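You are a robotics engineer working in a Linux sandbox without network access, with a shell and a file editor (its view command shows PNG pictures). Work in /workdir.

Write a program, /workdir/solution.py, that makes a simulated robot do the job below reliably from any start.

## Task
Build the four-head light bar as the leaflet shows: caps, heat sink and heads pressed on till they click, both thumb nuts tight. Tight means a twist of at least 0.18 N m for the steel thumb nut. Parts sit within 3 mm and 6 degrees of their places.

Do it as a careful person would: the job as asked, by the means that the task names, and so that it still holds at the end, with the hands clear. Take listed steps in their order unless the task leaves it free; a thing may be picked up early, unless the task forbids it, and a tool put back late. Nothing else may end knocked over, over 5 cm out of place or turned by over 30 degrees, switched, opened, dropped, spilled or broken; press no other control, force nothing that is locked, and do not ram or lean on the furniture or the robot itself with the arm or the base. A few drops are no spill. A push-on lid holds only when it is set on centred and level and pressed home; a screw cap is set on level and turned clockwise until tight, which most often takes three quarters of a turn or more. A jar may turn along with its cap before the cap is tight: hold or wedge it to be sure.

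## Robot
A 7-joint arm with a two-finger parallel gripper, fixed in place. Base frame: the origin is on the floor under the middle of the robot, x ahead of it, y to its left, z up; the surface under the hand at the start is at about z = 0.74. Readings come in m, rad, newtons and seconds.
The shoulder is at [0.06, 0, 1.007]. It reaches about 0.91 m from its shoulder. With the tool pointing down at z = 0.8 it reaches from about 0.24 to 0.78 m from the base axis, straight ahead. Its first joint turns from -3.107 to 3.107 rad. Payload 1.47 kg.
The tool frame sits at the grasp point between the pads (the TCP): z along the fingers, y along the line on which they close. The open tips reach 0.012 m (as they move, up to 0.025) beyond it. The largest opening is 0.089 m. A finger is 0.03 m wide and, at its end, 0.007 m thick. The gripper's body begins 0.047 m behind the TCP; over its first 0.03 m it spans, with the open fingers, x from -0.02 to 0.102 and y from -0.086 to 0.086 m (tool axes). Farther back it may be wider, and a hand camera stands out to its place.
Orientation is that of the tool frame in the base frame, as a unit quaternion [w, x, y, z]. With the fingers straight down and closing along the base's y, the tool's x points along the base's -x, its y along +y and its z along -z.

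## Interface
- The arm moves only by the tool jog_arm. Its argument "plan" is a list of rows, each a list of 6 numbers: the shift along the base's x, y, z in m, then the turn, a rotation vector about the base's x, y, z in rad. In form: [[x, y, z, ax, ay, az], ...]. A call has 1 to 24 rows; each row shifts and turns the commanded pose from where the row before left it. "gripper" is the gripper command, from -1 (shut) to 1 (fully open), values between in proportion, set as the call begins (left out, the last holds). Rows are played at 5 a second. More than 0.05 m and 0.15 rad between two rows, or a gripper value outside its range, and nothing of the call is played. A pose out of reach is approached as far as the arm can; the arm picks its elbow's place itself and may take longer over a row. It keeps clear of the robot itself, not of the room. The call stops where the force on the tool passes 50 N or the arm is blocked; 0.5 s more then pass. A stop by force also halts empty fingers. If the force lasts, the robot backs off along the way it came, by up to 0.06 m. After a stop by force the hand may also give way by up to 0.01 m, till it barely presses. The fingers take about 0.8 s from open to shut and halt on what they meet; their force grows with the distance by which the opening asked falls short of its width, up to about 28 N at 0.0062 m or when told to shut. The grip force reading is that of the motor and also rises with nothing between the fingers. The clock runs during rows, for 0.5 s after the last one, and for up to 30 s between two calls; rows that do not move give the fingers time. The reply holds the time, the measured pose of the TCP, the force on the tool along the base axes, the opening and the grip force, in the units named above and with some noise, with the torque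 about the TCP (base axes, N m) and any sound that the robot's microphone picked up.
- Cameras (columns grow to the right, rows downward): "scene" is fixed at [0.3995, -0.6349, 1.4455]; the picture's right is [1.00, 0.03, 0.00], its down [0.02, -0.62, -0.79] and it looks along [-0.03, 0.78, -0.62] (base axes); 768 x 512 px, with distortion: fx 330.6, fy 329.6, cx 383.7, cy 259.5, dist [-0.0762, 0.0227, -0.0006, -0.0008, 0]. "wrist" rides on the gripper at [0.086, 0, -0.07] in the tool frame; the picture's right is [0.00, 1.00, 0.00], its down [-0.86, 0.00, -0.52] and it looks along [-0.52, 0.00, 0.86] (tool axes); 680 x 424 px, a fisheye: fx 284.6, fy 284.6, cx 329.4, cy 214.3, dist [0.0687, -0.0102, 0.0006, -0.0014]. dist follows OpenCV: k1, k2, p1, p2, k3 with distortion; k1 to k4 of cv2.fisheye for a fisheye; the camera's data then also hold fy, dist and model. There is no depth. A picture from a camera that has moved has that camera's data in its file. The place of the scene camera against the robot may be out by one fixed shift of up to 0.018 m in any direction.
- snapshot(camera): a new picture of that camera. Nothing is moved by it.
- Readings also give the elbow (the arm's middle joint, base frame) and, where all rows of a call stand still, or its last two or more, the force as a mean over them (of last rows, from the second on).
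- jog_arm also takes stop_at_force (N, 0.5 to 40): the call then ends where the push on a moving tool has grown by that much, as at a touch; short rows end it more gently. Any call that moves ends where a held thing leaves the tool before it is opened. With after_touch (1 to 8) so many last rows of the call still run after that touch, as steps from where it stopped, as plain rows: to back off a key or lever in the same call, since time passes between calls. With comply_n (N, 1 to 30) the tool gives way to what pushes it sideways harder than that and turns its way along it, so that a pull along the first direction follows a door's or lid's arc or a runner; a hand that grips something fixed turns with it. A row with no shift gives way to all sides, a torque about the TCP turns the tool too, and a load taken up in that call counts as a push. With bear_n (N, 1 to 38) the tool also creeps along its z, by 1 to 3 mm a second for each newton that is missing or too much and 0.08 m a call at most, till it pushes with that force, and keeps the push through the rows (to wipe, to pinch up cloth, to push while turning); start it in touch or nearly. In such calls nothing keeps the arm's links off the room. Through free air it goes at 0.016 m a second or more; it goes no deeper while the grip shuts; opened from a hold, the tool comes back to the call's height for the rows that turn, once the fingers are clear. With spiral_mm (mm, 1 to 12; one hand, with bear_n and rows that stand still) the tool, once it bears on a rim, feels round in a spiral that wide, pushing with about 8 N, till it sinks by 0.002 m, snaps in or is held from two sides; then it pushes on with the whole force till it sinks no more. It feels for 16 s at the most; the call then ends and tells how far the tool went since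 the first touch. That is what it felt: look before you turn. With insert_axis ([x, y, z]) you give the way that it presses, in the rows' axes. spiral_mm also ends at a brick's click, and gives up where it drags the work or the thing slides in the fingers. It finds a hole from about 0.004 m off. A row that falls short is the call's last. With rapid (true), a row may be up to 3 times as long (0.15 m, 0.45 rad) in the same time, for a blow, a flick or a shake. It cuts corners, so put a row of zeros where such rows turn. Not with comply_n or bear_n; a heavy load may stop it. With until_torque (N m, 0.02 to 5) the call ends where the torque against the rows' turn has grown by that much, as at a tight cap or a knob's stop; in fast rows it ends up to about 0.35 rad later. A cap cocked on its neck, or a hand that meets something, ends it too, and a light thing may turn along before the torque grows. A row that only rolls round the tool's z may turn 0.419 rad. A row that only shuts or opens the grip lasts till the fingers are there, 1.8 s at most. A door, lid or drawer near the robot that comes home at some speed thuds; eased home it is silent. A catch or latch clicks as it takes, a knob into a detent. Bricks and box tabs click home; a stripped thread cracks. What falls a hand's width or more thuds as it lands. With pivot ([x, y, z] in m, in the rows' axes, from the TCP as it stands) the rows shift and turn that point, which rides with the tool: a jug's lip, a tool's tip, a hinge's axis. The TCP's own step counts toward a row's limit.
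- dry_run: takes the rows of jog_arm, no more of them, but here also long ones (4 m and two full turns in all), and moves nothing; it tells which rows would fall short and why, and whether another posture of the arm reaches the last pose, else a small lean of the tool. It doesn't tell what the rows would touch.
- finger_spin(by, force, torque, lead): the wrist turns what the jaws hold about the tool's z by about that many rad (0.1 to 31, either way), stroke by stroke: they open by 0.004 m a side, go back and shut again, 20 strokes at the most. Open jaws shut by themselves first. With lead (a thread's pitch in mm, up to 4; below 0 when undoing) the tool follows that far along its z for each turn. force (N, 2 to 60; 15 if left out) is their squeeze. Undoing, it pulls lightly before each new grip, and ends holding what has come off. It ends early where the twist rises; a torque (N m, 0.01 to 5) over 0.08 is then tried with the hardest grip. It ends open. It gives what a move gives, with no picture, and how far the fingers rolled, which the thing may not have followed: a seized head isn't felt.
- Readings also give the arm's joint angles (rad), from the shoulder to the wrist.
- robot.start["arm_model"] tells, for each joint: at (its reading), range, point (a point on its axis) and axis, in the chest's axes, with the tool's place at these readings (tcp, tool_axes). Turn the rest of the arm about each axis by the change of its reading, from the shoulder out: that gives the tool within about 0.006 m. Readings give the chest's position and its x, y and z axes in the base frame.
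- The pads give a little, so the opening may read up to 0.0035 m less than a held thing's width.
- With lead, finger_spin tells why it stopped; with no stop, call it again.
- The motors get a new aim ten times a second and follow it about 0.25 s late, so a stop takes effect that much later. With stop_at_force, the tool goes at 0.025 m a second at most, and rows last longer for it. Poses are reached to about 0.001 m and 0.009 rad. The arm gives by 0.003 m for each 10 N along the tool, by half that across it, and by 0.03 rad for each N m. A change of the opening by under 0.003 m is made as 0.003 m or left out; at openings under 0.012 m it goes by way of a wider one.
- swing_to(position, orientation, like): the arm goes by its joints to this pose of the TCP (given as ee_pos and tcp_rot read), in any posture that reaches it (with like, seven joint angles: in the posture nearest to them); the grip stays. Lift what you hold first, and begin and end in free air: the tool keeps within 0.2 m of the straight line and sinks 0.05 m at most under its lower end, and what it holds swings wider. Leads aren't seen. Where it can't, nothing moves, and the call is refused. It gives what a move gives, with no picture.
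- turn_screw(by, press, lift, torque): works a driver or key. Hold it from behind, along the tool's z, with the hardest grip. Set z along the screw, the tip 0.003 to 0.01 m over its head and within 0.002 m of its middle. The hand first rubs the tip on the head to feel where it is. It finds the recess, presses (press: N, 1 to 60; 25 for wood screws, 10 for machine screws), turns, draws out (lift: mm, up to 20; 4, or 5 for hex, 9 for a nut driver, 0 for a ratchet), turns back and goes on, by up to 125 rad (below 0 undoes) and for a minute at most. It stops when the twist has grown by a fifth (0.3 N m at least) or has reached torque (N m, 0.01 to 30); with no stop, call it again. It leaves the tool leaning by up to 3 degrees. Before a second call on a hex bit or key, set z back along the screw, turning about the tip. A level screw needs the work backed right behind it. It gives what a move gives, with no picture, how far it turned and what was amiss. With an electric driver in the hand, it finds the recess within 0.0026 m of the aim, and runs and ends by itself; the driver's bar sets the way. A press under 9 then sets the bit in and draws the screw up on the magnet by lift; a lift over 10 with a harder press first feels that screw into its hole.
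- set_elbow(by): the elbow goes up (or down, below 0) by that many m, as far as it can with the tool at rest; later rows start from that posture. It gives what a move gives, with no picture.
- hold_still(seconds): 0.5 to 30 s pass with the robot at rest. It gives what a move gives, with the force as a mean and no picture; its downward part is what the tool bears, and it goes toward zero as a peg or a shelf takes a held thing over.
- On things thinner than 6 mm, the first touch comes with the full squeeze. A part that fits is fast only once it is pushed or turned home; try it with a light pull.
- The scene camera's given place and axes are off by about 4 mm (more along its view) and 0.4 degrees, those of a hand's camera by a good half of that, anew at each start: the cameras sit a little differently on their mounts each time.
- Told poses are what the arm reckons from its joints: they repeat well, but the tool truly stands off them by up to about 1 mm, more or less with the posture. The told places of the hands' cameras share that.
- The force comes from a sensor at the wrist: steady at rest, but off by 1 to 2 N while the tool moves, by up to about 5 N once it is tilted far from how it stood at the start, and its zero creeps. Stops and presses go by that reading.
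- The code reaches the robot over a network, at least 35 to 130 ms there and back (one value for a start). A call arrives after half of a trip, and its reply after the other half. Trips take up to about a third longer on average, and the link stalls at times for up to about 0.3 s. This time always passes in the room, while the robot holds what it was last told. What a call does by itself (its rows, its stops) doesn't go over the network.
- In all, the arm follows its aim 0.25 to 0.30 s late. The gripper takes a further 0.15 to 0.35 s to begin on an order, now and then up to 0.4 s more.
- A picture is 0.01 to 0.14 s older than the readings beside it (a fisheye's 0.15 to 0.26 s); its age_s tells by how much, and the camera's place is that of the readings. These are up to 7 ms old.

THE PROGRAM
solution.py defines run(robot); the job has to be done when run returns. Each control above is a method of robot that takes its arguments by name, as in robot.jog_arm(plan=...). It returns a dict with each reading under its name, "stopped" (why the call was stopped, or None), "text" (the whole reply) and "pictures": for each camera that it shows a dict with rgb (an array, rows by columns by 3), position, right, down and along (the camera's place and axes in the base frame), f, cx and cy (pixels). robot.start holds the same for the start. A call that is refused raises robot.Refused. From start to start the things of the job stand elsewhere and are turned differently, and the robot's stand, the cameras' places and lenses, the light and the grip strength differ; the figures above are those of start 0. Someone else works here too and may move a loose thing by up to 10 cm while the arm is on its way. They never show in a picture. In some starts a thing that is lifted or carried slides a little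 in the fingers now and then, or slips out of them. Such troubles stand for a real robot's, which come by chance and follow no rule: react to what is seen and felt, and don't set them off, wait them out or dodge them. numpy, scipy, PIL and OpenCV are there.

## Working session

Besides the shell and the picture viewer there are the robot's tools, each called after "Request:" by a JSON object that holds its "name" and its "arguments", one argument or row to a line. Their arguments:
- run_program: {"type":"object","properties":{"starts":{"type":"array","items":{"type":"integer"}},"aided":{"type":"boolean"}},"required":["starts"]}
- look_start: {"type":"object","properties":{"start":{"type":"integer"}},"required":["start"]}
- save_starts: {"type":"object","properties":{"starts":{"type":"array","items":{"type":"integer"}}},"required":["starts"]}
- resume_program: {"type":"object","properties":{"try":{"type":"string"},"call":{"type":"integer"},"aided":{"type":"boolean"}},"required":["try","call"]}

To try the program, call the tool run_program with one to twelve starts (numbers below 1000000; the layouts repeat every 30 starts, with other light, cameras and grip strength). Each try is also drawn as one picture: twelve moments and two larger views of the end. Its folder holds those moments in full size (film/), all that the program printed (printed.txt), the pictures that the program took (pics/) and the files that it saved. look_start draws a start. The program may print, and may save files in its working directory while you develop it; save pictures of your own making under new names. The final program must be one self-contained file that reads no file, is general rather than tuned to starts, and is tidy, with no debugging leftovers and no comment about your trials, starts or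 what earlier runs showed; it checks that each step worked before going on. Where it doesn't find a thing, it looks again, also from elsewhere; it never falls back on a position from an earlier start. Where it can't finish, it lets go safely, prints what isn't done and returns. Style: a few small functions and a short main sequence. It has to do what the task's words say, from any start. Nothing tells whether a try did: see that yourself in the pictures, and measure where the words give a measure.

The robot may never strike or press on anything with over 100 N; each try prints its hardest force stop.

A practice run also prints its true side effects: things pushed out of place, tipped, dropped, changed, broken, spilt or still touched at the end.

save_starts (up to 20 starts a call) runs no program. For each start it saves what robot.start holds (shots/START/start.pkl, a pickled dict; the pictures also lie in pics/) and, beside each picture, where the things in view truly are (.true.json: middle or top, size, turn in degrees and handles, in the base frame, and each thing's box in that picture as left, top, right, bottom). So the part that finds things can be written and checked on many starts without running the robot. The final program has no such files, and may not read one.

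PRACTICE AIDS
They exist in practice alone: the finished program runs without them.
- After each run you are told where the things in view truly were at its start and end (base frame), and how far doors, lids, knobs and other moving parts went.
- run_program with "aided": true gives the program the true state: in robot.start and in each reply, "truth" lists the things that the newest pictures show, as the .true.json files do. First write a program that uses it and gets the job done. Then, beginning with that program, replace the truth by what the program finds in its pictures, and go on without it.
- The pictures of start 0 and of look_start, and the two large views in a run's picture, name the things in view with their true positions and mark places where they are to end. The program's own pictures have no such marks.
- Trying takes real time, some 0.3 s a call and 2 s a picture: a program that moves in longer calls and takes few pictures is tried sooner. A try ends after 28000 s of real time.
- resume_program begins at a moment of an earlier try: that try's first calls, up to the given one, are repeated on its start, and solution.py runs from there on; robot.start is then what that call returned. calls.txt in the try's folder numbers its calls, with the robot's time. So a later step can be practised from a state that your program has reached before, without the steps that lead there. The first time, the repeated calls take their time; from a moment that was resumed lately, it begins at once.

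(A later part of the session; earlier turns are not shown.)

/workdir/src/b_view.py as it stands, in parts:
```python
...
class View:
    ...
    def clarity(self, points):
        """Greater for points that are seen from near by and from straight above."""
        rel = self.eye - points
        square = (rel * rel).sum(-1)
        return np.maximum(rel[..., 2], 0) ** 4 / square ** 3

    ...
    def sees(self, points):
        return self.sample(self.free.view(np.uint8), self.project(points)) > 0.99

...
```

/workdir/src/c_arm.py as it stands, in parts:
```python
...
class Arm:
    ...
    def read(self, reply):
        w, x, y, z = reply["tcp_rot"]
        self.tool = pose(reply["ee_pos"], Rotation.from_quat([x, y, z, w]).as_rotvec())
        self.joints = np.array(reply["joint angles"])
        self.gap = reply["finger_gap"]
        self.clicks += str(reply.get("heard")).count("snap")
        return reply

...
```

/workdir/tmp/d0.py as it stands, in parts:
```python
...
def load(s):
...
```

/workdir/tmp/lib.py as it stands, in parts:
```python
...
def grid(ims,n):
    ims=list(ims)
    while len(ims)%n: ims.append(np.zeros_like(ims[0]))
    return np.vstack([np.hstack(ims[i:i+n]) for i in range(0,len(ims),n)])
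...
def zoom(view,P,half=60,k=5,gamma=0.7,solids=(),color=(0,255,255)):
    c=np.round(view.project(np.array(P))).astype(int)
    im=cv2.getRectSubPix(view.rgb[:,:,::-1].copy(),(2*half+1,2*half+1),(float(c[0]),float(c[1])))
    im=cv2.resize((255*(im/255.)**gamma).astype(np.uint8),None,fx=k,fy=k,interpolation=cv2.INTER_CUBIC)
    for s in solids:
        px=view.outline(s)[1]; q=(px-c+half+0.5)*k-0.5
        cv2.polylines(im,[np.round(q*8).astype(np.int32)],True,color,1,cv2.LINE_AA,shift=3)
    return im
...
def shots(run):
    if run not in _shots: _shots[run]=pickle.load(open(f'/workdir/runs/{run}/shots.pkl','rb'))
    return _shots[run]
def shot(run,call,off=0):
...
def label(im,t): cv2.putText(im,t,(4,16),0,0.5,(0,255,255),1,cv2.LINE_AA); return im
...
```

```bash
cd /workdir && cat src/f_plan.py src/g_work.py
```

```text
# ---------------------------------------------------------------- planning

MARGINS = {0.008: 0.0, 0.005: 0.4, 0.0025: 1.2}     # room round the hand, and the cost of having no more


@dataclass
class Grasp:
    """A thing, and the tool's pose in the thing's frame."""
    thing: Thing
    grip: Grip
    tool: np.ndarray
    skew: float = 0.0
    cost: float = 0.0

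    @property
    def pose(self):
        """The tool's pose before the fingers close."""
        return self.thing.pose @ upright((0, 0, 0), self.skew) @ self.tool


@dataclass
class Bench:
    """What is known of the bench, and the arm that works at it."""
    arm: Arm
    fitted: list                    # the bar and what is on it
    loose: list = field(default_factory=list)
    held: Grasp = None
    outline: np.ndarray = None
    surveys: int = 0
    failed: list = field(default_factory=list)      # tool poses at which a grasp didn't work

    @property
    def bar(self):
        return self.fitted[0].pose

    @property
    def things(self):
        return self.fitted + self.loose

    @property
    def ceiling(self):
        """A height that is safely over everything but the leaflet."""
        return max(s[:, 2].max() for s in solids_of(t for t in self.things if t.kind is not LEAFLET)) + 0.025

    @property
    def carried(self):
        """The held thing, where it is now."""
        return Thing(self.held.thing.kind, self.arm.tool @ inverse(self.held.tool))

    def relief(self, margin, without=None):
        return Relief(self.bar, solids_of(t for t in self.things if t is not without), margin)

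    def body(self):
        """Points on the hand and on what it holds, in the tool frame."""
        if not self.held:
            return hand_points(MAX_GAP - 0.07, 0.035)
        skins = [skin(solid, 0.008) for solid in self.held.thing.kind.solids]
        return np.vstack([self.held.grip.points, apply(inverse(self.held.tool), np.vstack(skins))])

    def inland(self, point):
        """How far a point is from the bench's edge."""
        return cv2.pointPolygonTest(self.outline, (float(point[0]), float(point[1])), True)


def crowding(reliefs, points):
    """The cost of having the hand's points this near to other things."""
    return next((cost for relief, cost in zip(reliefs, MARGINS.values())
                 if relief.headroom(points) > 0.0008), math.inf)


def reachable(bench, T, relief):
    """Whether the arm gets to T without touching anything, and can lift a thing from there."""
    joints = bench.arm.posture(T)
    return (joints is not None and relief.headroom(bench.arm.forearm(joints)) > 0
            and bench.arm.posture(shifted(T, (bench.ceiling - BENCH_Z) * UP)) is not None)


def awkwardness(bench, grasp, reliefs):
    """A cost that grows with the tool's lean and roll and with what is in its way or its sight."""
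    T = grasp.pose
    tried = any(apart(T[:, 3], other[:, 3]) < 0.02 and norm(T - other) < 0.3 for other in bench.failed)
    if tried or T[2, 2] > -0.5 or abs(T[2, 1]) > 0.05:
        return math.inf
    hidden = reliefs[-1].hides(grasp.thing.middle + 0.01 * UP, apply(T, bench.arm.camera[:3, 3]) + 0.1 * UP)
    return (crowding(reliefs, apply(T, grasp.grip.points)) + hidden + lean_of(T) + lean_of(T) ** 2 + abs(grasp.skew)
            + 0.1 * abs(bench.arm.polar(T)[5]))


def grasps(bench, thing, grips):
    """The ways in which the thing can be taken where it is, the best first."""
    reliefs = [bench.relief(margin, without=thing) for margin in MARGINS]
    options = []
    for rank, grip in enumerate(grips):
        for *way, skew in itertools.product(grip.yaws, grip.leans, grip.shifts, grip.skews):
            options.append(Grasp(thing, grip, grip.pose(*way), skew))
            options[-1].cost = rank + awkwardness(bench, options[-1], reliefs)
        options.sort(key=lambda grasp: grasp.cost)
        while options and options[0].cost < (math.inf if grip is grips[-1] else rank + 1):
            grasp = options.pop(0)
            if reachable(bench, grasp.pose, reliefs[1]):
                yield grasp


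def fitting_grasp(bench, things):
    """The best grasp in which one of these things can be fitted straight away, or None."""
    options = [next(grasps(bench, thing, thing.kind.grips), None) for thing in things if lean_of(thing.pose) < 0.1]
    return min(filter(None, options), key=lambda g: g.cost, default=None)


def free_spots(bench, thing):
    """Places on the bench within easy reach that have room for the thing, the best first."""
    relief = bench.relief(0, without=thing)
    room = cv2.distanceTransform((relief.heights == 0).astype(np.uint8), cv2.DIST_L2, 3) * MM
    radius, spots = radius_of(thing.kind.solids), []
    for x, y in itertools.product(*(np.arange(low, high, 0.025) for low, high in AREA.T)):
        point = apply(bench.bar, (x, y, 0))
        column, row = np.round(((x, y) - relief.LOW) / MM).astype(int)
        spare = min(room[row, column], bench.inland(point) - 0.02) - radius
        if spare > 0.012 and 0.36 < apart(point, bench.arm.shoulder) < 0.66:
            spots.append((abs(apart(point, thing.middle) - 0.2) - 10 * min(spare, 0.06), point))
    return [point for _, point in sorted(spots, key=lambda spot: spot[0])]


def parking(bench, grasp):
    """An upright pose at which the grasped thing can be put down and then taken for fitting, or None."""
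    thing = grasp.thing
    reliefs = [bench.relief(margin, without=thing) for margin in MARGINS]
    final = thing.kind.grips[0]
    fitting = [final.pose(yaw, 0, final.shifts[0]) for yaw in final.yaws[::1 + len(final.yaws) // 8]]
    outward = yaw_of(grasp.tool) + math.pi * (grasp.tool[:2, 2] @ grasp.tool[:2, 0] < -0.1)
    for spot in free_spots(bench, thing)[:150]:
        for roll in (0, 0.5, -0.5, 1, -1, 1.6, -1.6):
            T = upright(spot, bench.arm.polar(pose(spot))[0] + roll - outward)
            ways = [(grasp.grip, [grasp.tool]), (final, fitting)]
            if all(any(crowding(reliefs, apply(T @ tool, grip.points)) < 1 and reachable(bench, T @ tool, reliefs[0])
                       for tool in tools) for grip, tools in ways):
                return T
    return None


def parking_grasp(bench, things):
    """A grasp in which one of these things, or else one that is in their way, can be moved; or None."""
    def distance(other):
        return min(apart(other.middle, thing.middle) for thing in things)

    near = [t for t in bench.loose if t.kind in SMALL_PARTS and t not in things and distance(t) < 0.1]
    for thing in things + sorted(near, key=distance):
        for _ in range(2 if thing.kind is SLEEVE and lean_of(thing.pose) > 1 else 1):
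            for grasp in itertools.islice(grasps(bench, thing, thing.kind.other_grips), 4):
                if parking(bench, grasp) is not None:
                    return grasp
            if lean_of(thing.pose) > 1:
                thing.pose = turned_about(thing.middle, math.pi * UP) @ thing.pose
    return None


def seat_pose(bar, grasp, place, height):
    """The pose of a grasped part over its place, turned so that the camera is behind the bar."""
    kind = grasp.thing.kind
    spare = wrap(TURN / 4 - kind.seat.yaw - yaw_of(grasp.tool))
    turn = round(spare / kind.period) * kind.period if kind.period else spare
    return bar @ upright(MM * np.array([*place, height]), kind.seat.yaw + turn)


# ---------------------------------------------------------------- getting about

def above_all(bench, T):
    """T, raised till the hand and what it holds are over everything but the leaflet."""
    return shifted(T, max(0.0, bench.ceiling - apply(T, bench.body())[:, 2].min()) * UP)


def swing_room(bench, goal):
    """The least headroom of the hand and what it holds on a swing to the goal."""
    arm, relief, body = bench.arm, bench.relief(0.015), bench.body()
    end = arm.posture(goal)
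    if end is None:
        raise Trouble("a place is out of reach")
    return min(relief.headroom(apply(arm.forward(joints)[0], body)) for joints in np.linspace(arm.joints, end, 25)[2:-2])


def lift_clear(bench):
    height = above_all(bench, bench.arm.tool)[2, 3] - bench.arm.tcp[2]
    if height > 0.003:
        bench.arm.rise(height)
    check_grip(bench)


def travel(bench, goal):
    """Go to the place over the goal, by way of two nearer and higher ones if something is between."""
    arm = bench.arm
    lift_clear(bench)
    over = above_all(bench, goal)
    if swing_room(bench, over) < 0.008:
        note("detour", swing_room(bench, over))  #DEV
        for bearing, distance, z, lean_x, lean_y, roll in [arm.polar(arm.tool), arm.polar(over)]:
            arm.swing_to(arm.from_polar(bearing, min(distance, 0.5), z + 0.05, lean_x, lean_y, roll))
    arm.swing_to(over)
    check_grip(bench)


def descend(arm, goal):
    """Go down to the goal, feeling for anything in the way."""
    if arm.line_to(goal, 0.01, stop_at_force=5) and arm.tcp[2] - goal[2, 3] > 0.0025:
        raise Trouble("something is in the hand's way")


def aim(arm, goal):
    """Go to a goal that is close by, as exactly as the arm can."""
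    arm.line_to(goal, 0.01)
    for _ in range(2):
        if apart(arm.tcp, goal[:3, 3]) > 0.0004:
            arm.jog([0.6 * np.r_[goal[:3, 3] - arm.tcp, turn_between(arm.tool, goal)]])


# ---------------------------------------------------------------- looking round

def locate_bar(arm, view):
    """The bar's pose, and close pictures of it that also show how the camera sits on the hand."""
    bar, share = spot_bar(view)
    for bearing in (0, 0.6, -0.6, 1.2, -1.2):
        if share < 0.5:
            arm.swing_to(arm.from_polar(bearing, 0.5, 1.2, 0, -0.5))
            bar, share = spot_bar(arm.look(MAX_GAP))
    if share < 0.5:
        raise Trouble("the bar is not to be seen")
    views = []
    for quarter in (0, 2, 1):
        arm.swing_to(arm.aimed_at(apply(bar, 0.06 * UP), yaw_of(bar) + quarter * TURN / 4, 0, 0.22))
        views.append(arm.look())
    bar, arm.mount = calibrate(views, bar, arm.mount)
    return bar, views


def viewpoint(arm, spot):
    """A tool pose within reach from which the camera looks down on a spot of the bench."""
    bearing, distance = arm.polar(pose(spot))[:2]
    bearing, distance, *rest = arm.polar(arm.aimed_at(spot, bearing, np.clip(1.5 * (distance - 0.35), 0.1, 0.5), 0.33))
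    return arm.from_polar(bearing, np.clip(distance, 0.32, 0.76), *rest)


def tour(bench):
    """Pictures of the whole bench, each time from slightly different places."""
    offset = (0, 0.05, -0.05)[bench.surveys % 3]
    bench.surveys += 1
    views = []
    for y, way in ((-0.13, 1), (0.17, -1)):
        for x in way * np.linspace(-0.46, 0.46, 5):
            travel(bench, viewpoint(bench.arm, apply(bench.bar, (x + way * offset, y, 0))))
            views.append(bench.arm.look(MAX_GAP))
    return views


def take_stock(bench, views):
    """Find all loose things anew."""
    leaflets = [thing for thing in bench.loose if thing.kind is LEAFLET]
    bench.loose = detect(views, bench.bar, AREA, bench.fitted + leaflets) + leaflets
    bench.outline = bench_outline(views, bench.bar)
    note("stock", stock(bench))  #DEV


def follow_bar(bench, view):
    """Correct the poses of the bar and of all that is on it by what the picture shows of them."""
    cover = next((i for i, thing in enumerate(bench.fitted) if thing.kind is COVER), 0)
    landmark, on_top = bench.fitted[cover], bench.fitted[cover + 1:] + [bench.carried]
    T, share = fit([view], landmark.kind.look, landmark.pose, [0.0015, 0.0015, 0, 0, 0, 0.003], (3, 2), solids_of(on_top))
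    note("bar", (inverse(landmark.pose) @ T)[:3, 3] / MM, wrap(yaw_of(T) - yaw_of(landmark.pose)) * 1e3, share)  #DEV
    if share > 0.45:
        change = T @ inverse(landmark.pose)
        for thing in bench.fitted:
            thing.pose = change @ thing.pose


# ---------------------------------------------------------------- handling

def check_grip(bench):
    if bench.held and bench.arm.gap < (bench.held.grip.width - 4.5) * MM:
        name, bench.held = bench.held.thing.kind.name, None
        raise Trouble(f"the {name} slipped out")


def take(bench, grasp):
    """Look at a thing from over it, go down and close the fingers on it."""
    arm, thing, grip = bench.arm, grasp.thing, grasp.grip
    note("take", thing.kind.name, rel(bench, thing.pose), "w", grip.width, "play", grip.play, "lean", lean_of(grasp.pose), "skew", grasp.skew, "cost", grasp.cost)  #DEV
    travel(bench, grasp.pose)
    seen, share = refit(thing, [arm.look(MAX_GAP)], thing.kind.reaches)
    note("hover", (seen.middle - thing.middle) / MM, wrap(yaw_of(seen.pose) - yaw_of(thing.pose)), share)  #DEV
    if share < 0.35:
        raise Trouble(f"the {thing.kind.name} is no longer where it was")
    thing.pose = seen.pose
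    bench.failed.append(grasp.pose)
    arm.set_gap(min(grip.open_gap, MAX_GAP))
    arm.line_to(above_all(bench, grasp.pose))
    descend(arm, grasp.pose)
    seen, share = refit(thing, [arm.look()], (4, 2, 2))
    note("close", arm.tool[:3, :3].T @ (seen.middle - thing.middle) / MM, wrap(yaw_of(seen.pose) - yaw_of(thing.pose)), share)  #DEV
    if share > 0.45:
        thing.pose = seen.pose
    arm.set_gap(0)
    if not -4.5 < arm.gap / MM - grip.width < 2.5:
        arm.set_gap(min(grip.open_gap, MAX_GAP))
        raise Trouble(f"the fingers didn't get hold of the {thing.kind.name}")
    off = apply(inverse(grasp.pose), arm.tcp) * (1, 0, 1)
    note("gripped", arm.gap / MM, apply(inverse(grasp.pose), arm.tcp) / MM)  #DEV
    bench.held = Grasp(thing, grip, grasp.tool @ pose(off))
    bench.loose.remove(thing)
    bench.failed.pop()


def follow_held(bench, view):
    """Correct the held thing's place in the fingers if the picture shows that it has slid."""
    arm, thing = bench.arm, bench.carried
    T, share = fit([view], thing.kind.look, thing.pose, [0.003, 0, 0.003, 0, 0.03, 0], (5, 3, 2), frame=arm.tool)
    slide = arm.tool[:3, :3].T @ (T - thing.pose)[:3, 3]
    note("in hand", slide / MM, (arm.tool[:3, :3].T @ turn_between(thing.pose, T))[1], share)  #DEV
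    if share > 0.45 and norm(slide) > 0.003:
        bench.held.tool = inverse(T) @ arm.tool


def let_go(bench):
    """Open the fingers a little. Gives the thing that they held."""
    thing, grip = bench.carried, bench.held.grip
    bench.arm.set_gap((grip.width + 8) * MM)
    bench.held = None
    return thing


def put_down(bench):
    """Set the held thing down on a free part of the bench."""
    arm = bench.arm
    T = parking(bench, bench.held)
    if T is None:
        raise Trouble("there is no room to put a part down")
    note("park", rel(bench, T))  #DEV
    travel(bench, T @ bench.held.tool)
    descend(arm, shifted(T, 0.008 * UP) @ bench.held.tool)
    arm.sink(0.014, 4)
    note("parked at", rel(bench, bench.carried.pose))  #DEV
    thing = let_go(bench)
    bench.loose.append(Thing(thing.kind, upright((*thing.pose[:2, 3], T[2, 3]), yaw_of(thing.pose))))


def fetch(bench, kind):
    """Take a part of this kind so that it can be fitted, after moving it or its neighbours if need be."""
    for _ in range(6):
        things = [thing for thing in bench.loose if thing.kind is kind]
        if not things:
            raise Trouble(f"no {kind.name} is to be seen")
        grasp = fitting_grasp(bench, things)
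        if grasp:
            return take(bench, grasp)
        grasp = parking_grasp(bench, things)
        if not grasp:
            break
        take(bench, grasp)
        put_down(bench)
    raise Trouble(f"the hand can't get at the {kind.name}")


# ---------------------------------------------------------------- fitting

def height_of(bench, T):
    return (T[2, 3] - bench.bar[2, 3]) / MM


def insert(bench, place):
    """Lower the held part into its guides, feeling round for them if it lands on their rim."""
    arm, kind = bench.arm, bench.held.thing.kind
    seat = kind.seat

    def over(clearance, twist=0.0):
        return seat_pose(bench.bar, bench.held, place, seat.rim + clearance) @ upright((0, 0, 0), twist) @ bench.held.tool

    def foot():
        return height_of(bench, bench.carried.pose)

    travel(bench, over(12))
    descend(arm, over(12))
    view = arm.look()
    follow_held(bench, view)
    follow_bar(bench, view)
    for twist in (0, 0.015, -0.015):
        aim(arm, over(2.5, twist))
        note("aimed", rel(bench, bench.carried.pose, place))  #DEV
        arm.sink((foot() - seat.home + 3) * MM, 5)
        note("sunk", rel(bench, bench.carried.pose, place))  #DEV
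        if foot() > seat.entered:
            arm.jog([STILL] * 3, bear_n=6, spiral_mm=4)
            note("spiral", rel(bench, bench.carried.pose, place))  #DEV
        check_grip(bench)
        if foot() < seat.entered:
            if seat.clicks or foot() > seat.home + 1.5:
                arm.sink((foot() - seat.home + 8) * MM, 19 if seat.clicks else 10, step=0.001)
                note("pushed", rel(bench, bench.carried.pose, place))  #DEV
            return
        arm.rise(max(0.003, (seat.rim + 3 - foot()) * MM), step=0.01)
    raise Trouble(f"the {kind.name} doesn't go into its place")


def tighten(bench):
    """Screw the nut down till it is tight."""
    arm = bench.arm
    for _ in range(4):
        reply = arm.read(arm.robot.finger_spin(by=24, force=15, torque=0.3, lead=1))
        if "torque asked for" in (reply["stopped"] or ""):
            return
    raise Trouble("the thumb nut doesn't get tight")


def press_on(bench, thing, force):
    """Press on a fitted part with the finger tips. Gives how far, in mm, it then stands proud."""
    arm, (gap, top) = bench.arm, thing.kind.seat.press
    goal = pointing_down(apply(thing.pose, (top * MM + tip_depth(gap * MM)) * UP), yaw_of(arm.tool))
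    arm.rise(goal[2, 3] + 0.014 - arm.tcp[2], step=0.015)
    arm.set_gap(gap * MM)
    arm.line_to(shifted(goal, 0.012 * UP), 0.02)
    arm.sink(0.016 + force * 0.0003, force)
    return (arm.tcp[2] - goal[2, 3]) / MM


def install(bench, kind, place):
    """Fetch a part, fit it and check that it is home."""
    arm, seat = bench.arm, kind.seat
    fetch(bench, kind)
    clicks = arm.clicks
    insert(bench, place)
    thing = Thing(kind, seat_pose(bench.bar, bench.held, place, seat.home))
    if kind is NUT:
        tighten(bench)
        thing.pose = shifted(thing.pose, -0.0063 * UP)
    let_go(bench)
    proud = press_on(bench, thing, 32 if seat.clicks and arm.clicks == clicks else 4)
    note("proud", kind.name, proud, "clicks", arm.clicks - clicks)  #DEV
    bench.fitted.append(thing)


def recover(bench):
    """Get an empty hand clear of the work, and look at the bench anew."""
    if bench.held:
        put_down(bench)
    take_stock(bench, tour(bench))


def persist(bench, kind, place):
    for _ in range(5):
        try:
            return install(bench, kind, place)
        except Trouble as trouble:
            print(f"Trying again: {trouble}.")
            note("TROUBLE", trouble)  #DEV
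            recover(bench)
    raise Trouble(f"a {kind.name} could not be fitted")


def steps_left(bench):
    steps = [(kind, place) for kind in PARTS for place in kind.seat.places]
    return steps[len(bench.fitted) - 1:]


def prepare(robot):
    arm = Arm(robot)
    bar, views = locate_bar(arm, arm.view(robot.start))
    bench = Bench(arm, [Thing(BAR, bar)])
    views += tour(bench)
    bench.fitted[0].pose, arm.mount = calibrate(views, bar, arm.mount)
    take_stock(bench, views)
    return bench


def run(robot):
    bench = prepare(robot)
    try:
        for kind, place in steps_left(bench):
            checkpoint(bench)  #DEV
            persist(bench, kind, place)
        print("The light bar is built.")
    except Trouble as trouble:
        print(f"Stopped: {trouble}. Not fitted:", ", ".join(kind.name for kind, _ in steps_left(bench)))
    lift_clear(bench)
    bench.arm.rise(0.04)
```

```bash
cd /workdir && cat tmp/dev.py tmp/lib.py tmp/sumlog.py tmp/s2.py; ls runs/016_start74 runs/016_start74/film
```

```text
# ================================================================ dev logging
import pickle, time, os, traceback
np.set_printoptions(suppress=True, linewidth=200)
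DEV = dict(call=0, t=0.0, t0=time.time(), shots=[], bench=None, arm=None)
KINDS = {k.name: k for k in (*PARTS, BAR, STRIP, LEAFLET)}
def _fmt(a):
    if isinstance(a, np.ndarray): return str(a.round(2).tolist())
    if isinstance(a, (float, np.floating)): return f"{a:.3g}"
    return str(a)
def note(*a):
    with open('log.txt', 'a') as f: f.write(f"#{DEV['call']} {DEV['t']:.0f}s/{time.time()-DEV['t0']:.0f} " + ' '.join(map(_fmt, a)) + '\n')
def rel(bench, T, place=(0, 0)):
    R = inverse(bench.bar) @ T
    return np.r_[R[:3, 3] / MM - (*place, 0), yaw_of(R), lean_of(R)]
def stock(bench):
    DEV['bench'] = bench
    return '; '.join(f"{t.kind.name} {np.round(apply(inverse(bench.bar), t.middle)[:2] / MM).astype(int).tolist()}{'L' if lean_of(t.pose) > 1 else ''} {getattr(t, 'q', '')}" for t in bench.loose)
def freeze(bench):
    return dict(fitted=[(t.kind.name, t.pose) for t in bench.fitted], loose=[(t.kind.name, t.pose) for t in bench.loose], outline=bench.outline,
                mount=bench.arm.mount, surveys=bench.surveys, held=bench.held and (bench.held.thing.kind.name, bench.held.tool))
def checkpoint(bench):
    DEV['bench'] = bench
    pickle.dump(freeze(bench), open(f"state_{DEV['call']}.pkl", 'wb'))
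    note('=== checkpoint', len(bench.fitted) - 1)
def thaw(robot, path):
    st = pickle.load(open(path, 'rb')); arm = Arm(robot); arm.mount = st['mount']; arm.jog([STILL])
    return Bench(arm, [Thing(KINDS[n], T) for n, T in st['fitted']], [Thing(KINDS[n], T) for n, T in st['loose']], outline=st['outline'], surveys=st['surveys'])
_KNOWN = {'stopped', 'text', 'time_s', 'ee_pos', 'tcp_rot', 'force', 'moment', 'finger_gap', 'grasp_force', 'joint angles', 'elbow', 'chest position', 'chest axes', 'pictures', 'truth', 'mean force', "joints allow a turn about the tool's z of"}
class Spy:
    def __init__(s, robot):
        s._r = robot; s.start = robot.start; s.Refused = robot.Refused
        pickle.dump({k: v for k, v in robot.start.items()}, open('start.pkl', 'wb'))
    def __getattr__(s, name):
        def call(**kw):
            try: r = getattr(s._r, name)(**kw)
            except s.Refused as e:
                DEV['call'] += 1; note('REFUSED', name, e); raise
            DEV['call'] += 1; DEV['t'] = r.get('time_s', DEV['t'])
            extra = {k: v for k, v in r.items() if k not in _KNOWN and not k.startswith('stopped in')}
            stop = (r.get('stopped') or '').split(';')[0].replace('the force on the tool changed by as much as was asked', 'touch')
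            opts = {k: (round(v, 2) if isinstance(v, float) else v) for k, v in kw.items() if k not in ('plan', 'position', 'orientation', 'like', 'camera')}
            with open('calls.log', 'a') as f:
                f.write(f"#{DEV['call']} {DEV['t']} {name} {len(kw.get('plan', ''))} {np.sum(kw.get('plan', [[0]]), 0).round(4).tolist()} {opts} -> {r.get('ee_pos')} F{r.get('force')} M{r.get('moment')} g{r.get('finger_gap')} J{r.get('joint angles')} {stop} {extra}\n")
            if 'heard' in extra or name == 'finger_spin' or (stop and 'touch' not in stop): note('  >', name, stop, extra)
            if name == 'snapshot':
                arm, bench = DEV['arm'], DEV['bench']
                DEV['shots'].append(dict(call=DEV['call'], tool=arm.tool, gap=arm.gap, mount=arm.mount, state=bench and freeze(bench), truth=r.get('truth'),
                                         pic={k: v for k, v in r['pictures']['wrist'].items() if k != 'rgb'}))
                pickle.dump(DEV['shots'], open('shots.pkl', 'wb'))
            return r
        return call
_arm_init = Arm.__init__
def _init(self, robot):
    DEV['arm'] = self; _arm_init(self, robot)
Arm.__init__ = _init
_run = run
def run(robot):
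    global prepare
    if globals().get('RESUME'):
        DEV['call'] = int(RESUME.split('_')[-1][:-4]); prepare = lambda r: thaw(r, RESUME)
    try: _run(Spy(robot))
    except Exception:
        note(traceback.format_exc()); raise
    note('END')
import glob, pickle, json, sys, os
for _f in sorted(glob.glob('/workdir/src/[a-y]_*.py')): exec(compile(open(_f).read(),_f,'exec'))
def ld(f,cam='wrist'): return pickle.load(open(f,'rb'))['pictures'][cam]
NOM=np.eye(4); _a=np.array([-0.5172,0,0.8558]); NOM[:3]=np.c_[[0,1,0],np.cross(_a,[0,1,0]),_a,[0.086,0,-0.07]]
def draw(view,edges,T,zoom=3,crop=None,gamma=0.7):
    im=(255*(view.rgb[:,:,::-1]/255.)**gamma).astype(np.uint8)
    im=cv2.resize(im,None,fx=zoom,fy=zoom,interpolation=cv2.INTER_CUBIC)
    px=view.project(apply(T,edges.points)); m=edges.misses(T)
    for p,s,e in zip(px,edges.strength,m):
        cv2.circle(im,tuple(np.round(((p+0.5)*zoom-0.5)*8).astype(int)),8,(0,255,0) if s>0.3 and abs(e)<1 else (0,0,255),-1,shift=3)
    if crop is not None:
        c=((px.mean(0) if len(px) else np.array([340,212]))*zoom).astype(int); im=cv2.getRectSubPix(im,(crop,crop),(float(c[0]),float(c[1])))
    return im
def grid(ims,n):
    ims=list(ims)
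    while len(ims)%n: ims.append(np.zeros_like(ims[0]))
    return np.vstack([np.hstack(ims[i:i+n]) for i in range(0,len(ims),n)])
def load_views(path,mount=np.eye(4)):
    rec=pickle.load(open(path,'rb'))
    return rec,[View(r['pic'],mount,[apply(r['tool'],s) for s in fingers(FINGER_AS_SEEN,r["gap"])+PALM_AS_SEEN]) for r in rec]
def ortho(view,T,z,half=(55,55),ppm=5,gamma=0.7,step=10):
    """T-frame plane at height z(mm); x right, y up"""
    xs=np.arange(-half[0],half[0],1/ppm); ys=np.arange(half[1],-half[1],-1/ppm)
    X,Y=np.meshgrid(xs,ys); P=apply(T,np.stack([X,Y,0*X+z],-1)*MM)
    m=view.project(P).astype(np.float32)
    im=cv2.remap(view.rgb[:,:,::-1].copy(),m,None,cv2.INTER_CUBIC)
    im=(255*(im/255.)**gamma).astype(np.uint8)
    if step:
      for x in range(-500,501,step):
        for y in range(-500,501,step):
            if abs(x)<half[0] and abs(y)<half[1]:
                cv2.drawMarker(im,(int(round((x+half[0])*ppm)),int(round((half[1]-y)*ppm))),(255,0,255) if x and y else (0,255,255),0,5,1)
    return im
def zoom(view,P,half=60,k=5,gamma=0.7,solids=(),color=(0,255,255)):
    c=np.round(view.project(np.array(P))).astype(int)
    im=cv2.getRectSubPix(view.rgb[:,:,::-1].copy(),(2*half+1,2*half+1),(float(c[0]),float(c[1])))
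    im=cv2.resize((255*(im/255.)**gamma).astype(np.uint8),None,fx=k,fy=k,interpolation=cv2.INTER_CUBIC)
    for s in solids:
        px=view.outline(s)[1]; q=(px-c+half+0.5)*k-0.5
        cv2.polylines(im,[np.round(q*8).astype(np.int32)],True,color,1,cv2.LINE_AA,shift=3)
    return im
def load_rec(path):
    rec=pickle.load(open(path,'rb'))
    return rec,[View(r['pic'],r['mount'],[apply(r['tool'],s) for s in fingers(FINGER_AS_SEEN,r["gap"])+PALM_AS_SEEN]) for r in rec]
from PIL import Image
KINDS={k.name:k for k in (*PARTS,BAR,STRIP,LEAFLET)}
def note(*a): pass
_shots={}
def shots(run):
    if run not in _shots: _shots[run]=pickle.load(open(f'/workdir/runs/{run}/shots.pkl','rb'))
    return _shots[run]
def shot(run,call,off=0):
    s=min(shots(run),key=lambda s:abs(s['call']-call))
    fs=sorted(glob.glob(f"/workdir/runs/{run}/pics/*_wrist.png"),key=lambda f:int(os.path.basename(f).split('_')[0])); f=fs[len(fs)-len(shots(run))+[x['call'] for x in shots(run)].index(s['call'])]
    pic=dict(s['pic'],rgb=np.array(Image.open(f).convert('RGB')))
    v=View(pic,s['mount'],[apply(s['tool'],x) for x in fingers(FINGER_AS_SEEN,s['gap'])+PALM_AS_SEEN]); v.s=s; v.tool=s['tool']
    st=s['state']
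    if st:
        v.fitted=[Thing(KINDS[n],T) for n,T in st['fitted']]; v.loose=[Thing(KINDS[n],T) for n,T in st['loose']]; v.bar=v.fitted[0].pose
        v.held=st['held'] and Thing(KINDS[st['held'][0]],s['tool']@inverse(st['held'][1]))
    return v
def label(im,t): cv2.putText(im,t,(4,16),0,0.5,(0,255,255),1,cv2.LINE_AA); return im
def held_shots(run): return [s['call'] for s in shots(run) if s['state'] and s['state']['held']]
import sys,re,glob
def show(d,only=None):
    print('=====',d)
    cur=''
    for l in open(d+'/log.txt'):
        l=l.strip()
        m=re.match(r'#(\d+) (\S+) +(.*)',l)
        if not m: print(l); continue
        c,t,r=m.groups()
        r=r.replace('-0.0,','0,').replace('0.0,','0,').replace(', ',',')
        if r.startswith('take'):
            if cur: print(cur)
            a=re.match(r'take (.*?) \[(.*?)\] w (\S+) play (\S+) lean (\S+) skew (\S+) cost (\S+)',r)
            cur=f"#{c} {a[1]}"+(f" w{a[3]}p{a[4]}l{float(a[5]):.1f}s{a[6]}" if float(a[7])>0.9 or float(a[5])>0.01 else '')
        elif r.startswith('hover'): cur+=' hov '+r.split()[-1][:4]
        elif r.startswith('close'): cur+=' cl '+r.split()[1].split(',')[0][1:]+'/'+r.split()[-1][:4]
        elif r.startswith('gripped'): cur+=' g'+r.split()[1]
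        elif r.startswith('in hand'): p=r.split(); v=eval(p[2]); cur+=f' ih({v[0]:.1f},{v[2]:.1f},{float(p[3]):.2f})/{p[4][:4]}'
        elif r.startswith('bar '): p=r.split(); v=eval(p[1]); cur+=f' b({v[0]:.1f},{v[1]:.1f})/{p[3][:4]}'
        elif r.split()[0] in('sunk','spiral','pushed'): v=eval(r.split()[1]); cur+=f' {r.split()[0][:2]}({v[0]:.1f},{v[1]:.1f},{v[2]:.1f})'
        elif r.startswith('proud'): cur+=' PR '+r.split()[-3][:5]+' c'+r.split()[-1]
        elif r.startswith('TROUBLE'): cur+=f' !!#{c} '+r[8:50]
        elif r.startswith('parked'): cur+=' parked'
        elif r.startswith('>') and 'heard' in r: cur+=' <'+re.search(r"'heard': '(.*?)'",r)[1]+'>'
        elif r.startswith('> finger_spin'): cur+=' spin'+re.search(r"rolled': ([-\d.]+)",r)[1][:4]
        elif r.startswith('REFUSED') or r.startswith('detour'): cur+=' '+r[:30]
    print(cur)
for a in sys.argv[2:]: show(f'runs/{sys.argv[1]}_start{a}')
exec(open('tmp/lib.py').read())
import collections
res=collections.defaultdict(list)
for r in (60,64,65,67,71,74,76,81,86,88,89):
    run=f'016_start{r}'
    for c in held_shots(run):
        v=shot(run,c); t=v.held
        out=[]
        for s in np.arange(0,19,3)*MM:
            T,share=fit([v],t.kind.look,shifted(t.pose,-s*UP),[0,0,0.002,0,0,0],(4,2,2))
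            out.append((round(float(share),2),round((t.pose-T)[2,3]/MM,1)))
        best=max(out); others=[o for o in out if abs(o[1]-best[1])>1.5]
        res[t.kind.name].append(f"{r}#{c}:{best[1]}/{best[0]}"+(f"({max(others)[1]}/{max(others)[0]})" if others and max(others)[0]>0.7*best[0] else ''))
for k,v in res.items(): print(k,' '.join(v))
runs/016_start74:
calls.log
calls.txt
film
film.png
log.txt
pics
printed.txt
shots.pkl
solution.py
start.pkl
state_111.pkl
state_135.pkl
state_213.pkl
state_251.pkl
state_274.pkl
state_298.pkl
state_322.pkl
state_360.pkl
state_382.pkl
state_39.pkl
state_405.pkl
state_429.pkl
state_522.pkl
state_548.pkl
state_574.pkl
state_600.pkl
state_62.pkl
state_732.pkl
state_86.pkl

runs/016_start74/film:
00_0s.png
01_69s.png
02_107s.png
03_171s.png
04_239s.png
05_378s.png
06_520s.png
07_761s.png
08_916s.png
09_1171s.png
10_1378s.png
11_1623s.png
```

```bash
cd /workdir && python tmp/sumlog.py 016 74; grep -n -i "left the tool\|thud" runs/016_start*/calls.log | cut -c1-260
```

```text
===== runs/016_start74
#39 sleeve hov 1 cl -0.4/0.84 g14.8 ih(4.6,-3.9,0.04)/0.49 b(0.2,-0.0)/0.90 su(0.1,0.0,82.9) sp(0.6,4.5,43.3) pu(0.6,4.6,43.3) PR 0.652 c0
#62 sleeve hov 0.98 cl -0.38/0.83 g14.8 ih(1.2,-2.8,-0.03)/0.72 b(0.3,0.2)/0.9 su(0.1,0.8,42.6) pu(0.2,0.7,42.4) PR 0.652 c0
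#86 sleeve hov 0.70 cl -0.39/0.37 g14.8 ih(3.1,-2.4,0.03)/0.50 b(-0.5,-0.2)/0.84 su(-0.4,0.3,81.7) sp(0.7,3.2,42.4) pu(0.6,3.4,42.4) PR 0.652 c0
#111 sleeve hov 1 cl -1.34/0.92 g14 ih(-0.6,-0.1,-0.01)/0.71 b(0.1,-0.1)/0.85 su(0.2,0.2,39.9) PR 0.852 c0
#135 motor w44p20l0.6s0.55 hov 0.95 cl -0.14/0.90 !!#146 the fingers didn't get hold of the motor
#177 motor w44p20l0.7s0.3 hov 0.99 cl -0.23/0.83 g44.4 parked
#191 motor hov 1 cl -0.08/0.80 g44 ih(-1.6,1.0,-0.01)/0.59 b(0.1,0.1)/0.88 su(0.6,0.5,40.8) PR 0.718 c0
#213 motor w13p5l0.5s0 hov 0.99 cl -0.26/0.99 g12.8 parked
#228 motor hov 1 cl -0.25/0.84 g44 ih(-0.6,0.2,-0.01)/0.76 b(0.1,-0.3)/0.72 su(0.2,0.2,41.1) PR 0.318 c0
#251 cap hov 0.96 cl -0.14/0.98 g13.6 ih(-2.3,1.6,-0.01)/0.88 b(0.1,0.4)/0.91 su(0.1,0.0,70.9) <snap> pu(0.1,-0.1,69.6) PR 1.02 c1
#274 cap hov 1 cl -0.51/0.95 g13.6 ih(-2.4,2.7,-0.00)/0.93 b(-0.2,-0.3)/0.93 su(0.2,0.7,76.3) sp(0.2,-3.4,68.9) <snap> pu(0.4,-2.8,67.6) PR 1.02 c1
#298 cap w14p3.5l0.0s0 hov 0.9 cl 0.01/0.91 g14 ih(-1.8,2.4,-0.01)/1 b(0.0,0.2)/0.81 su(0.6,0.4,76.7) sp(-0.2,-1.9,68.8) <snap> pu(0.4,-2.0,67.5) PR 0.918 c1
#322 cap w14p7l0.5s0 hov 0.96 cl 0.03/0.87 g14 parked
#337 cap hov 0.96 cl 0.16/0.97 g14 ih(-1.1,-0.1,-0.00)/0.62 b(-0.1,-0.2)/0.81 su(0.3,0.2,71.4) <snap> pu(0.2,0.2,69.8) PR 0.818 c1
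#360 board hov 0.75 cl -0.32/0.71 g49.6 ih(-0.5,0.1,-0.00)/0.46 b(0.4,0.1)/0.81 su(-0.2,0.5,48.5) PR 0.318 c0
#382 heat sink hov 0.81 cl -1.21/0.96 g24 ih(0.6,-1.1,-0.01)/0.86 b(-0.2,0.1)/0.79 su(0.1,-0.1,52.9) pu(0.1,-0.0,52.9) <snap> PR 0.718 c1
#405 cover hov 0.62 cl -0.99/0.52 g40 ih(0.5,-1.8,-0.00)/0.49 b(0.1,0.5)/0.43 su(-0.3,-0.2,36.2) PR 0.718 c0
#429 thumb nut hov 1 cl -0.73/0.82 g24 ih(-2.2,1.7,-0.03)/0.65 b(0.2,-0.4)/0.45 su(0.1,-0.2,99.4) sp(0.1,-0.1,99.3) su(0.1,0.0,99.5) sp(0.0,0.1,99.4) su(0.1,-0.4,99.3) sp(0.1,-0.8,99.1) !!#459 the thumb nut doesn't go into its place parked
#495 thumb nut hov 1 cl -0.47/0.88 g24 ih(-0.2,0.3,-0.02)/0.77 b(0.1,-0.1)/0.46 su(-0.0,-0.0,101.3) sp(-0.0,-1.1,96.0) spin18.5 spin15.3 spin4.32 PR 0.818 c0
#522 thumb nut hov 1 cl -0.71/0.89 g24 ih(0.1,-1.0,0.02)/0.78 b(-2.0,-0.1)/0.46 su(0.1,0.1,101.8) sp(1.9,0.2,95.7) spin18.8 spin15.7 spin3.87 PR 1.12 c0
#548 head hov 0.90 cl -1.02/0.54 g50 ih(1.1,0.3,0.03)/0.61 b(2.5,0.5)/0.68 su(-0.6,-0.4,105.3) sp(-0.3,-2.3,100.0) <snap> pu(-0.4,-1.8,91.4) PR 0.193 c1
#574 head hov 0.92 cl -0.58/0.6 g50 ih(0.7,0.1,0.03)/0.55 b(-0.8,0.1)/0.68 su(0.4,-0.9,104.2) sp(0.3,-1.9,97.4) <snap> pu(0.5,-1.7,91.8) PR 0.293 c1
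#600 head hov 0.94 cl -1.49/0.59 g50 ih(3.6,-0.5,0.11)/0.13 b(-1.1,0.2)/0.72 su(0.9,0.1,105.4) sp(1.9,-0.3,104.0) su(1.2,0.1,108.3) sp(1.4,-0.1,105.4) su(1.1,-0.1,106.3) sp(1.7,-1.2,105.3) !!#633 the head doesn't go into its place parked
#669 head hov 0.95 cl -0.75/0.61 g50 <thud> !!#679 the head slipped out
#709 head hov 0.92 cl -0.81/0.64 g50 ih(0.9,-0.0,0.04)/0.63 b(0.1,-0.1)/0.69 su(0.1,-0.6,104.8) sp(1.3,-1.6,97.8) <snap> pu(1.4,-1.6,91.7) PR 0.193 c1
#732 head w50p7l0.7s0 hov 0.83 cl -0.33/0.73 g50 parked
#747 head hov 0.93 cl -0.73/0.65 g50 ih(0.8,0.3,0.04)/0.61 b(1.1,0.2)/0.63 su(0.5,-0.9,104.6) sp(0.1,-1.9,98.1) <snap> pu(0.3,-1.5,91.7) PR 0.493 c1
runs/016_start60/calls.log:509:#509 910.7 jog_arm 6 [0.0, 0.0, 0.1301, 0.0, 0.0, 0.0] {} -> [0.7161, 0.0998, 0.9221] F[0.1, 0.2, 0.0] M[-0.02, 0.01, 0.0] g0.0 J[0.155, 0.75, -0.009, 1.091, 0.01, 1.306, 0.106] stopped in row 5: the held thing left the tool {}
runs/016_start62/calls.log:50:#50 84.0 swing_to 0 [0] {} -> [0.5564, 0.2724, 0.9083] F[0.8, -2.5, 0.3] M[0.24, 0.03, 0.0] g0.0 J[0.471, 0.377, 0.037, 1.719, -0.014, 1.052, 0.408] the held thing left the tool {}
runs/016_start64/calls.log:247:#247 427.3 swing_to 0 [0] {} -> [0.4468, 0.5318, 0.9168] F[0.3, 0.0, 0.1] M[0.0, 0.04, 0.0] g0.0187 J[0.929, 0.717, 0.023, 1.161, -0.021, 1.265, 0.007] the held thing left the tool {}
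runs/016_start67/calls.log:277:#277 474.7 jog_arm 1 [0.0, 0.0, 0.0, 0.0, 0.0, 0.0] {'gripper': -0.51} -> [0.4088, 0.4135, 0.8404] F[-0.2, 0.4, 0.2] M[-0.12, -0.03, 0.0] g0.0216 J[0.843, 0.37, 0.03, 1.948, -0.012, 0.799, 0.091]  {'heard': 'thud'}
runs/016_start67/calls.log:325:#325 550.0 jog_arm 1 [0.0, 0.0, 0.0, 0.0, 0.0, 0.0] {'gripper': -0.51} -> [0.554, 0.2673, 0.8367] F[0.1, 0.4, 0.3] M[-0.14, 0.02, 0.0] g0.0216 J[0.483, 0.438, 0.01, 1.855, 0.009, 0.826, -0.293]  {'heard': 'thud'}
runs/016_start67/calls.log:429:#429 727.9 jog_arm 6 [0.0, 0.0, 0.13, 0.0, 0.0, 0.0] {} -> [0.5477, 0.406, 0.9191] F[0.1, 0.2, 0.3] M[-0.1, 0.03, -0.01] g0.0 J[0.675, 0.606, 0.024, 1.339, -0.014, 1.19, -0.086] stopped in row 5: the held thing left the tool {}
runs/016_start74/calls.log:679:#679 1454.2 jog_arm 8 [0.0, 0.0, 0.1673, 0.0, 0.0, 0.0] {} -> [0.4777, -0.4436, 0.9521] F[-0.6, -1.3, -0.5] M[0.21, -0.1, 0.02] g0.0392 J[-0.785, 0.487, -0.04, 1.428, 0.019, 1.222, -0.009] stopped in row 8: the held thing left th
runs/016_start81/calls.log:262:#262 437.3 jog_arm 1 [0.0, 0.0, 0.0, 0.0, 0.0, 0.0] {'gripper': -0.51} -> [0.5302, -0.2558, 0.8442] F[0.0, 0.0, -0.1] M[0.02, 0.01, -0.01] g0.0216 J[-0.51, 0.342, 0.009, 1.981, 0.01, 0.785, -0.513]  {'heard': 'thud'}
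runs/016_start81/calls.log:344:#344 586.3 swing_to 0 [0] {} -> [0.4936, -0.1508, 0.9059] F[0.4, -0.5, 0.0] M[0.1, 0.06, -0.01] g0.0 J[-0.578, 0.038, 0.244, 2.183, -0.01, 0.92, -0.328] the held thing left the tool {}
runs/016_start89/calls.log:240:#240 425.5 swing_to 0 [0] {} -> [0.5182, -0.1166, 0.9004] F[-0.4, 0.5, -0.3] M[-0.01, -0.07, 0.0] g0.0 J[-0.258, 0.089, 0.009, 2.135, 0.002, 0.922, -1.943] the held thing left the tool {'heard': 'thud'}
```

View /workdir/start0/pics/000_wrist.png

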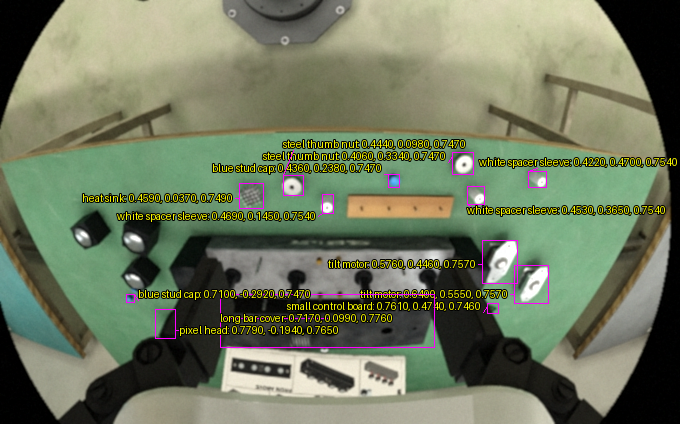

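```bash
cd /workdir && cat > tmp/q1.py <<'E'
exec(open('tmp/lib.py').read())
for run in ('016_start74','016_start60','016_start76'):
    S=shots(run)
    for s in (S[0],S[len(S)//2],S[-1]):
        t=s['truth']
        if t: print(run,s['call'],[x for x in t if 'chassis' in str(x).lower() or 'base' in str(x).lower() or 'frame' in str(x).lower() or 'rail' in str(x).lower()][:1])
print([ (x['name'] if 'name' in x else x) for x in S[3]['truth']])
print(S[3]['truth'][0])
E
python tmp/q1.py | cut -c1-900; grep -n "spin\|checkpoint 1[3-6]" runs/016_start74/log.txt | cut -c1-250; grep -h " close " runs/016_start*/log.txt | awk '{print $NF}' | sort -n | head -20 | tr '\n' ' '
```

```text
016_start74 3 []
016_start74 386 []
016_start74 762 []
016_start60 3 []
016_start60 392 []
016_start60 791 []
016_start76 3 []
016_start76 236 []
016_start76 492 []
['white spacer sleeve', 'white spacer sleeve', 'white spacer sleeve', 'white spacer sleeve', 'tilt motor', 'tilt motor', 'small control board', 'long bar cover', 'blue stud cap', 'blue stud cap', 'blue stud cap', 'blue stud cap', 'heat sink', 'steel thumb nut', 'steel thumb nut', 'pixel head']
{'name': 'white spacer sleeve', 'centre': [0.374, 0.265, 0.754], 'size': [0.015, 0.015, 0.028], 'yaw': 144.0, 'tilt': 0, 'foot_top_z': [0.74, 0.767]}
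176:#429 704s/1309 === checkpoint 13
209:#515 916s/1775   > finger_spin  {'fingers rolled': 18.5, 'strokes': 7}
210:#516 977s/1920   > finger_spin  {'fingers rolled': 15.359, 'strokes': 6}
211:#517 1012s/2027   > finger_spin the twist at the wrist rose to the torque asked for {'fingers rolled': 4.328, 'strokes': 4}
213:#522 1018s/2035 === checkpoint 14
224:#541 1110s/2237   > finger_spin  {'fingers rolled': 18.85, 'strokes': 7}
225:#542 1171s/2408   > finger_spin  {'fingers rolled': 15.708, 'strokes': 6}
226:#543 1206s/2507   > finger_spin the twist at the wrist rose to the torque asked for {'fingers rolled': 3.875, 'strokes': 4}
228:#548 1212s/2517 === checkpoint 15
242:#574 1251s/2621 === checkpoint 16
0 0 0 0.194 0.196 0.375 0.418 0.495 0.508 0.514 0.523 0.533 0.541 0.543 0.543 0.549 0.566 0.57 0.575 0.58 
```

```bash
cd /workdir && for s in 62 64 81 89; do python tmp/sumlog.py 016 $s | tail -4 | cut -c1-330; grep -n "stock" runs/016_start$s/log.txt | tail -1 | cut -c1-200; done
```

```text
===== runs/016_start62
#39 sleeve hov 1 cl -0.5/0.88 g14.1 !!#50 the arm was stopped on its way: the held t
1:#39 48s/167 stock leaflet [-44, 394] (0.54, 0.95); cover [-103, 145] (0.81, 0.68); peg strip [-101, -114] (0.68, 0.69); thumb nut [138, -155] (0.86, 0.97); motor [-457, -43] (0.8, 0.97); motor [-341
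#114 sleeve hov 1 cl -0.29/0.76 g14.9 ih(0.1,-0.8,0.01)/0.64 b(0.3,-0.2)/0.90 su(-0.2,-0.0,39.6) PR 0.314 c0
#136 motor hov 0.99 cl -0.08/0.93 g43.9 !!#149 something is in the hand's way parked
#185 motor hov 0.98 cl -0.18/0.79 g43.9 !!#197 something is in the hand's way parked
#233 motor hov 0.98 cl -0.25/0.8 g43.9 !!#245 something is in the hand's way
67:#233 380s/712 stock peg strip [-105, -105] (0.87, 0.86); cover [30, 174] (0.87, 0.74); leaflet [412, -310] (0.52, 0.49); motor [-405, 104] (0.82, 0.98); thumb nut [5, -122] (0.83, 0.93); thumb nut 
#266 cap w14p7l0.1s0 hov 0.93 cl -0.2/0.86 g13.6 parked
#281 cap hov 0.96 cl 0.14/0.94 g14 ih(-0.5,-0.2,-0.00)/0.77 b(0.2,-0.3)/0.91 su(-0.4,-0.0,77.1) sp(-0.7,-0.4,70.9) <snap> pu(-1.0,-0.4,69.6) PR 0.112 c1
#307 board hov 0.70 cl -0.22/0.64 g49.6 ih(0.8,-2.4,0.00)/0.37 b(-0.1,-0.1)/0.87 su(-0.7,0.8,50.5) sp(-0.5,0.8,49.1) PR -0.88 c0
#332 heat sink w24p3.5l0.0s0 hov 0.96 cl -0.87/0.80 g24 !!#344 the heat sink slipped out !!#374 no heat sink is to be seen !!#404 no heat sink is to be seen !!#434 no heat sink is to be seen !!#464 no heat sink is to be seen
152:#494 798s/1454 stock peg strip [-105, -105] (0.88, 0.85); cover [-19, 177] (0.86, 0.71); thumb nut [-14, -157] (0.8, 0.96); head [147, -133] (0.72, 0.89); head [272, 147] (0.8, 0.79); thumb nut [-
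#152 motor hov 0.99 cl -0.31/0.58 g43.9 ih(1.0,-0.9,0.01)/0.38 b(0.1,-0.1)/0.81 su(-0.8,0.0,40.6) PR 0.121 c0
#176 cap hov 0.9 cl 0.06/0.77 g13.6 ih(-4.3,3.9,-0.01)/0.94 b(-0.1,0.1)/0.90 su(-0.6,0.8,75.3) sp(-0.4,-4.0,67.6) pu(-0.4,-3.4,67.5) <snap> PR 0.421 c1
#202 cap hov 0.96 cl 0.35/0.92 g13.6 ih(-2.5,1.6,-0.00)/0.88 b(0.2,0.1)/0.95 su(-0.8,1.0,76.5) sp(-0.9,-2.7,69.5) <snap> pu(-0.5,-2.8,68.2) PR 0.821 c1
#228 cap hov 0.86 cl -0.37/0.78 g14 <thud> !!#240 the arm was stopped on its way: the held t
1:#39 50s/180 stock cover [28, 157] (0.85, 0.75); leaflet [-4, 388] (0.56, 0.91); peg strip [-105, -105] (0.86, 0.58); thumb nut [114, -130] (0.87, 0.99); motor [-443, -107] (0.84, 0.99); thumb nut [-
```

```bash
cd /workdir && python - <<'E'
import glob,json,collections
c=collections.Counter()
for f in glob.glob('shots/*/pics/*scene*.true.json'):
    d=json.load(open(f))
    for x in (d if isinstance(d,list) else d.get('things',d)):
        c[x['name'] if isinstance(x,dict) else x]+=1
print(c)
E
cat > tmp/q2.py <<'E'
exec(open('tmp/lib.py').read())
ims=[]
def truth_of(run,name,near_call):
    out=[]
    for s in shots(run):
        if s['call']>=near_call and s['truth']:
            for x in s['truth']:
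                if name in x['name']: out.append((tuple(x['centre']),x['tilt'],x['yaw']))
    return set(out)
print(truth_of('016_start81','sink',350))
print(truth_of('016_start67','cap',500))
print(truth_of('016_start60','cap',520))
E
python tmp/q2.py; ls runs/016_start62/film runs/016_start89/film
```

```text
Counter({'white spacer sleeve': 118, 'blue stud cap': 118, 'tilt motor': 60, 'steel thumb nut': 60, 'pixel head': 34, 'small control board': 30, 'long bar cover': 30, 'heat sink': 30})
{((0.444, -0.229, 0.792), 90, -153.0)}
{((0.35, 0.355, 0.817), 0, -157.0), ((0.569, 0.287, 0.747), 180, -71.0), ((0.416, 0.432, 0.747), 90, -93.0), ((0.496, 0.208, 0.817), 0, -36.0)}
{((0.645, 0.255, 0.748), 111, -79.0), ((0.557, 0.049, 0.817), 0, -100.0), ((0.645, 0.256, 0.748), 121, -75.0), ((0.63, 0.049, 0.817), 0, 45.0), ((0.63, 0.05, 0.817), 0, 46.0), ((0.643, 0.255, 0.747), 90, -87.0), ((0.629, 0.05, 0.817), 0, 46.0), ((0.645, 0.255, 0.748), 120, -75.0), ((0.548, 0.254, 0.817), 0, -107.0)}
runs/016_start62/film:
00_0s.png
01_6s.png
02_11s.png
03_19s.png
04_24s.png
05_30s.png
06_42s.png
07_47s.png
08_70s.png
09_78s.png
10_84s.png
11_85s.png

runs/016_start89/film:
00_0s.png
01_19s.png
02_44s.png
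03_84s.png
04_109s.png
05_130s.png
06_166s.png
07_201s.png
08_252s.png
09_296s.png
10_369s.png
11_427s.png
```

```bash
cd /workdir && cat > tmp/q3.py <<'E'
exec(open('tmp/lib.py').read())
def best(run,P,after,n=4,half=30,k=5):
    vs=[shot(run,s['call']) for s in shots(run) if s['call']>after][:40]
    P=np.array(P); vs=sorted([v for v in vs if v.sees(P[None])[0]],key=lambda v:-v.clarity(P))[:n]
    return [label(zoom(v,P,half,k),f"{run[-2:]}#{v.s['call']}") for v in vs]
ims=best('016_start81',(0.444,-0.229,0.792),350,5)+best('016_start67',(0.569,0.287,0.747),330,5)+best('016_start67',(0.416,0.432,0.747),280,5)+best('016_start60',(0.645,0.255,0.748),520,5)
cv2.imwrite('tmp/l.png',grid(ims,5))
E
python tmp/q3.py
```

```text
(no output)
```

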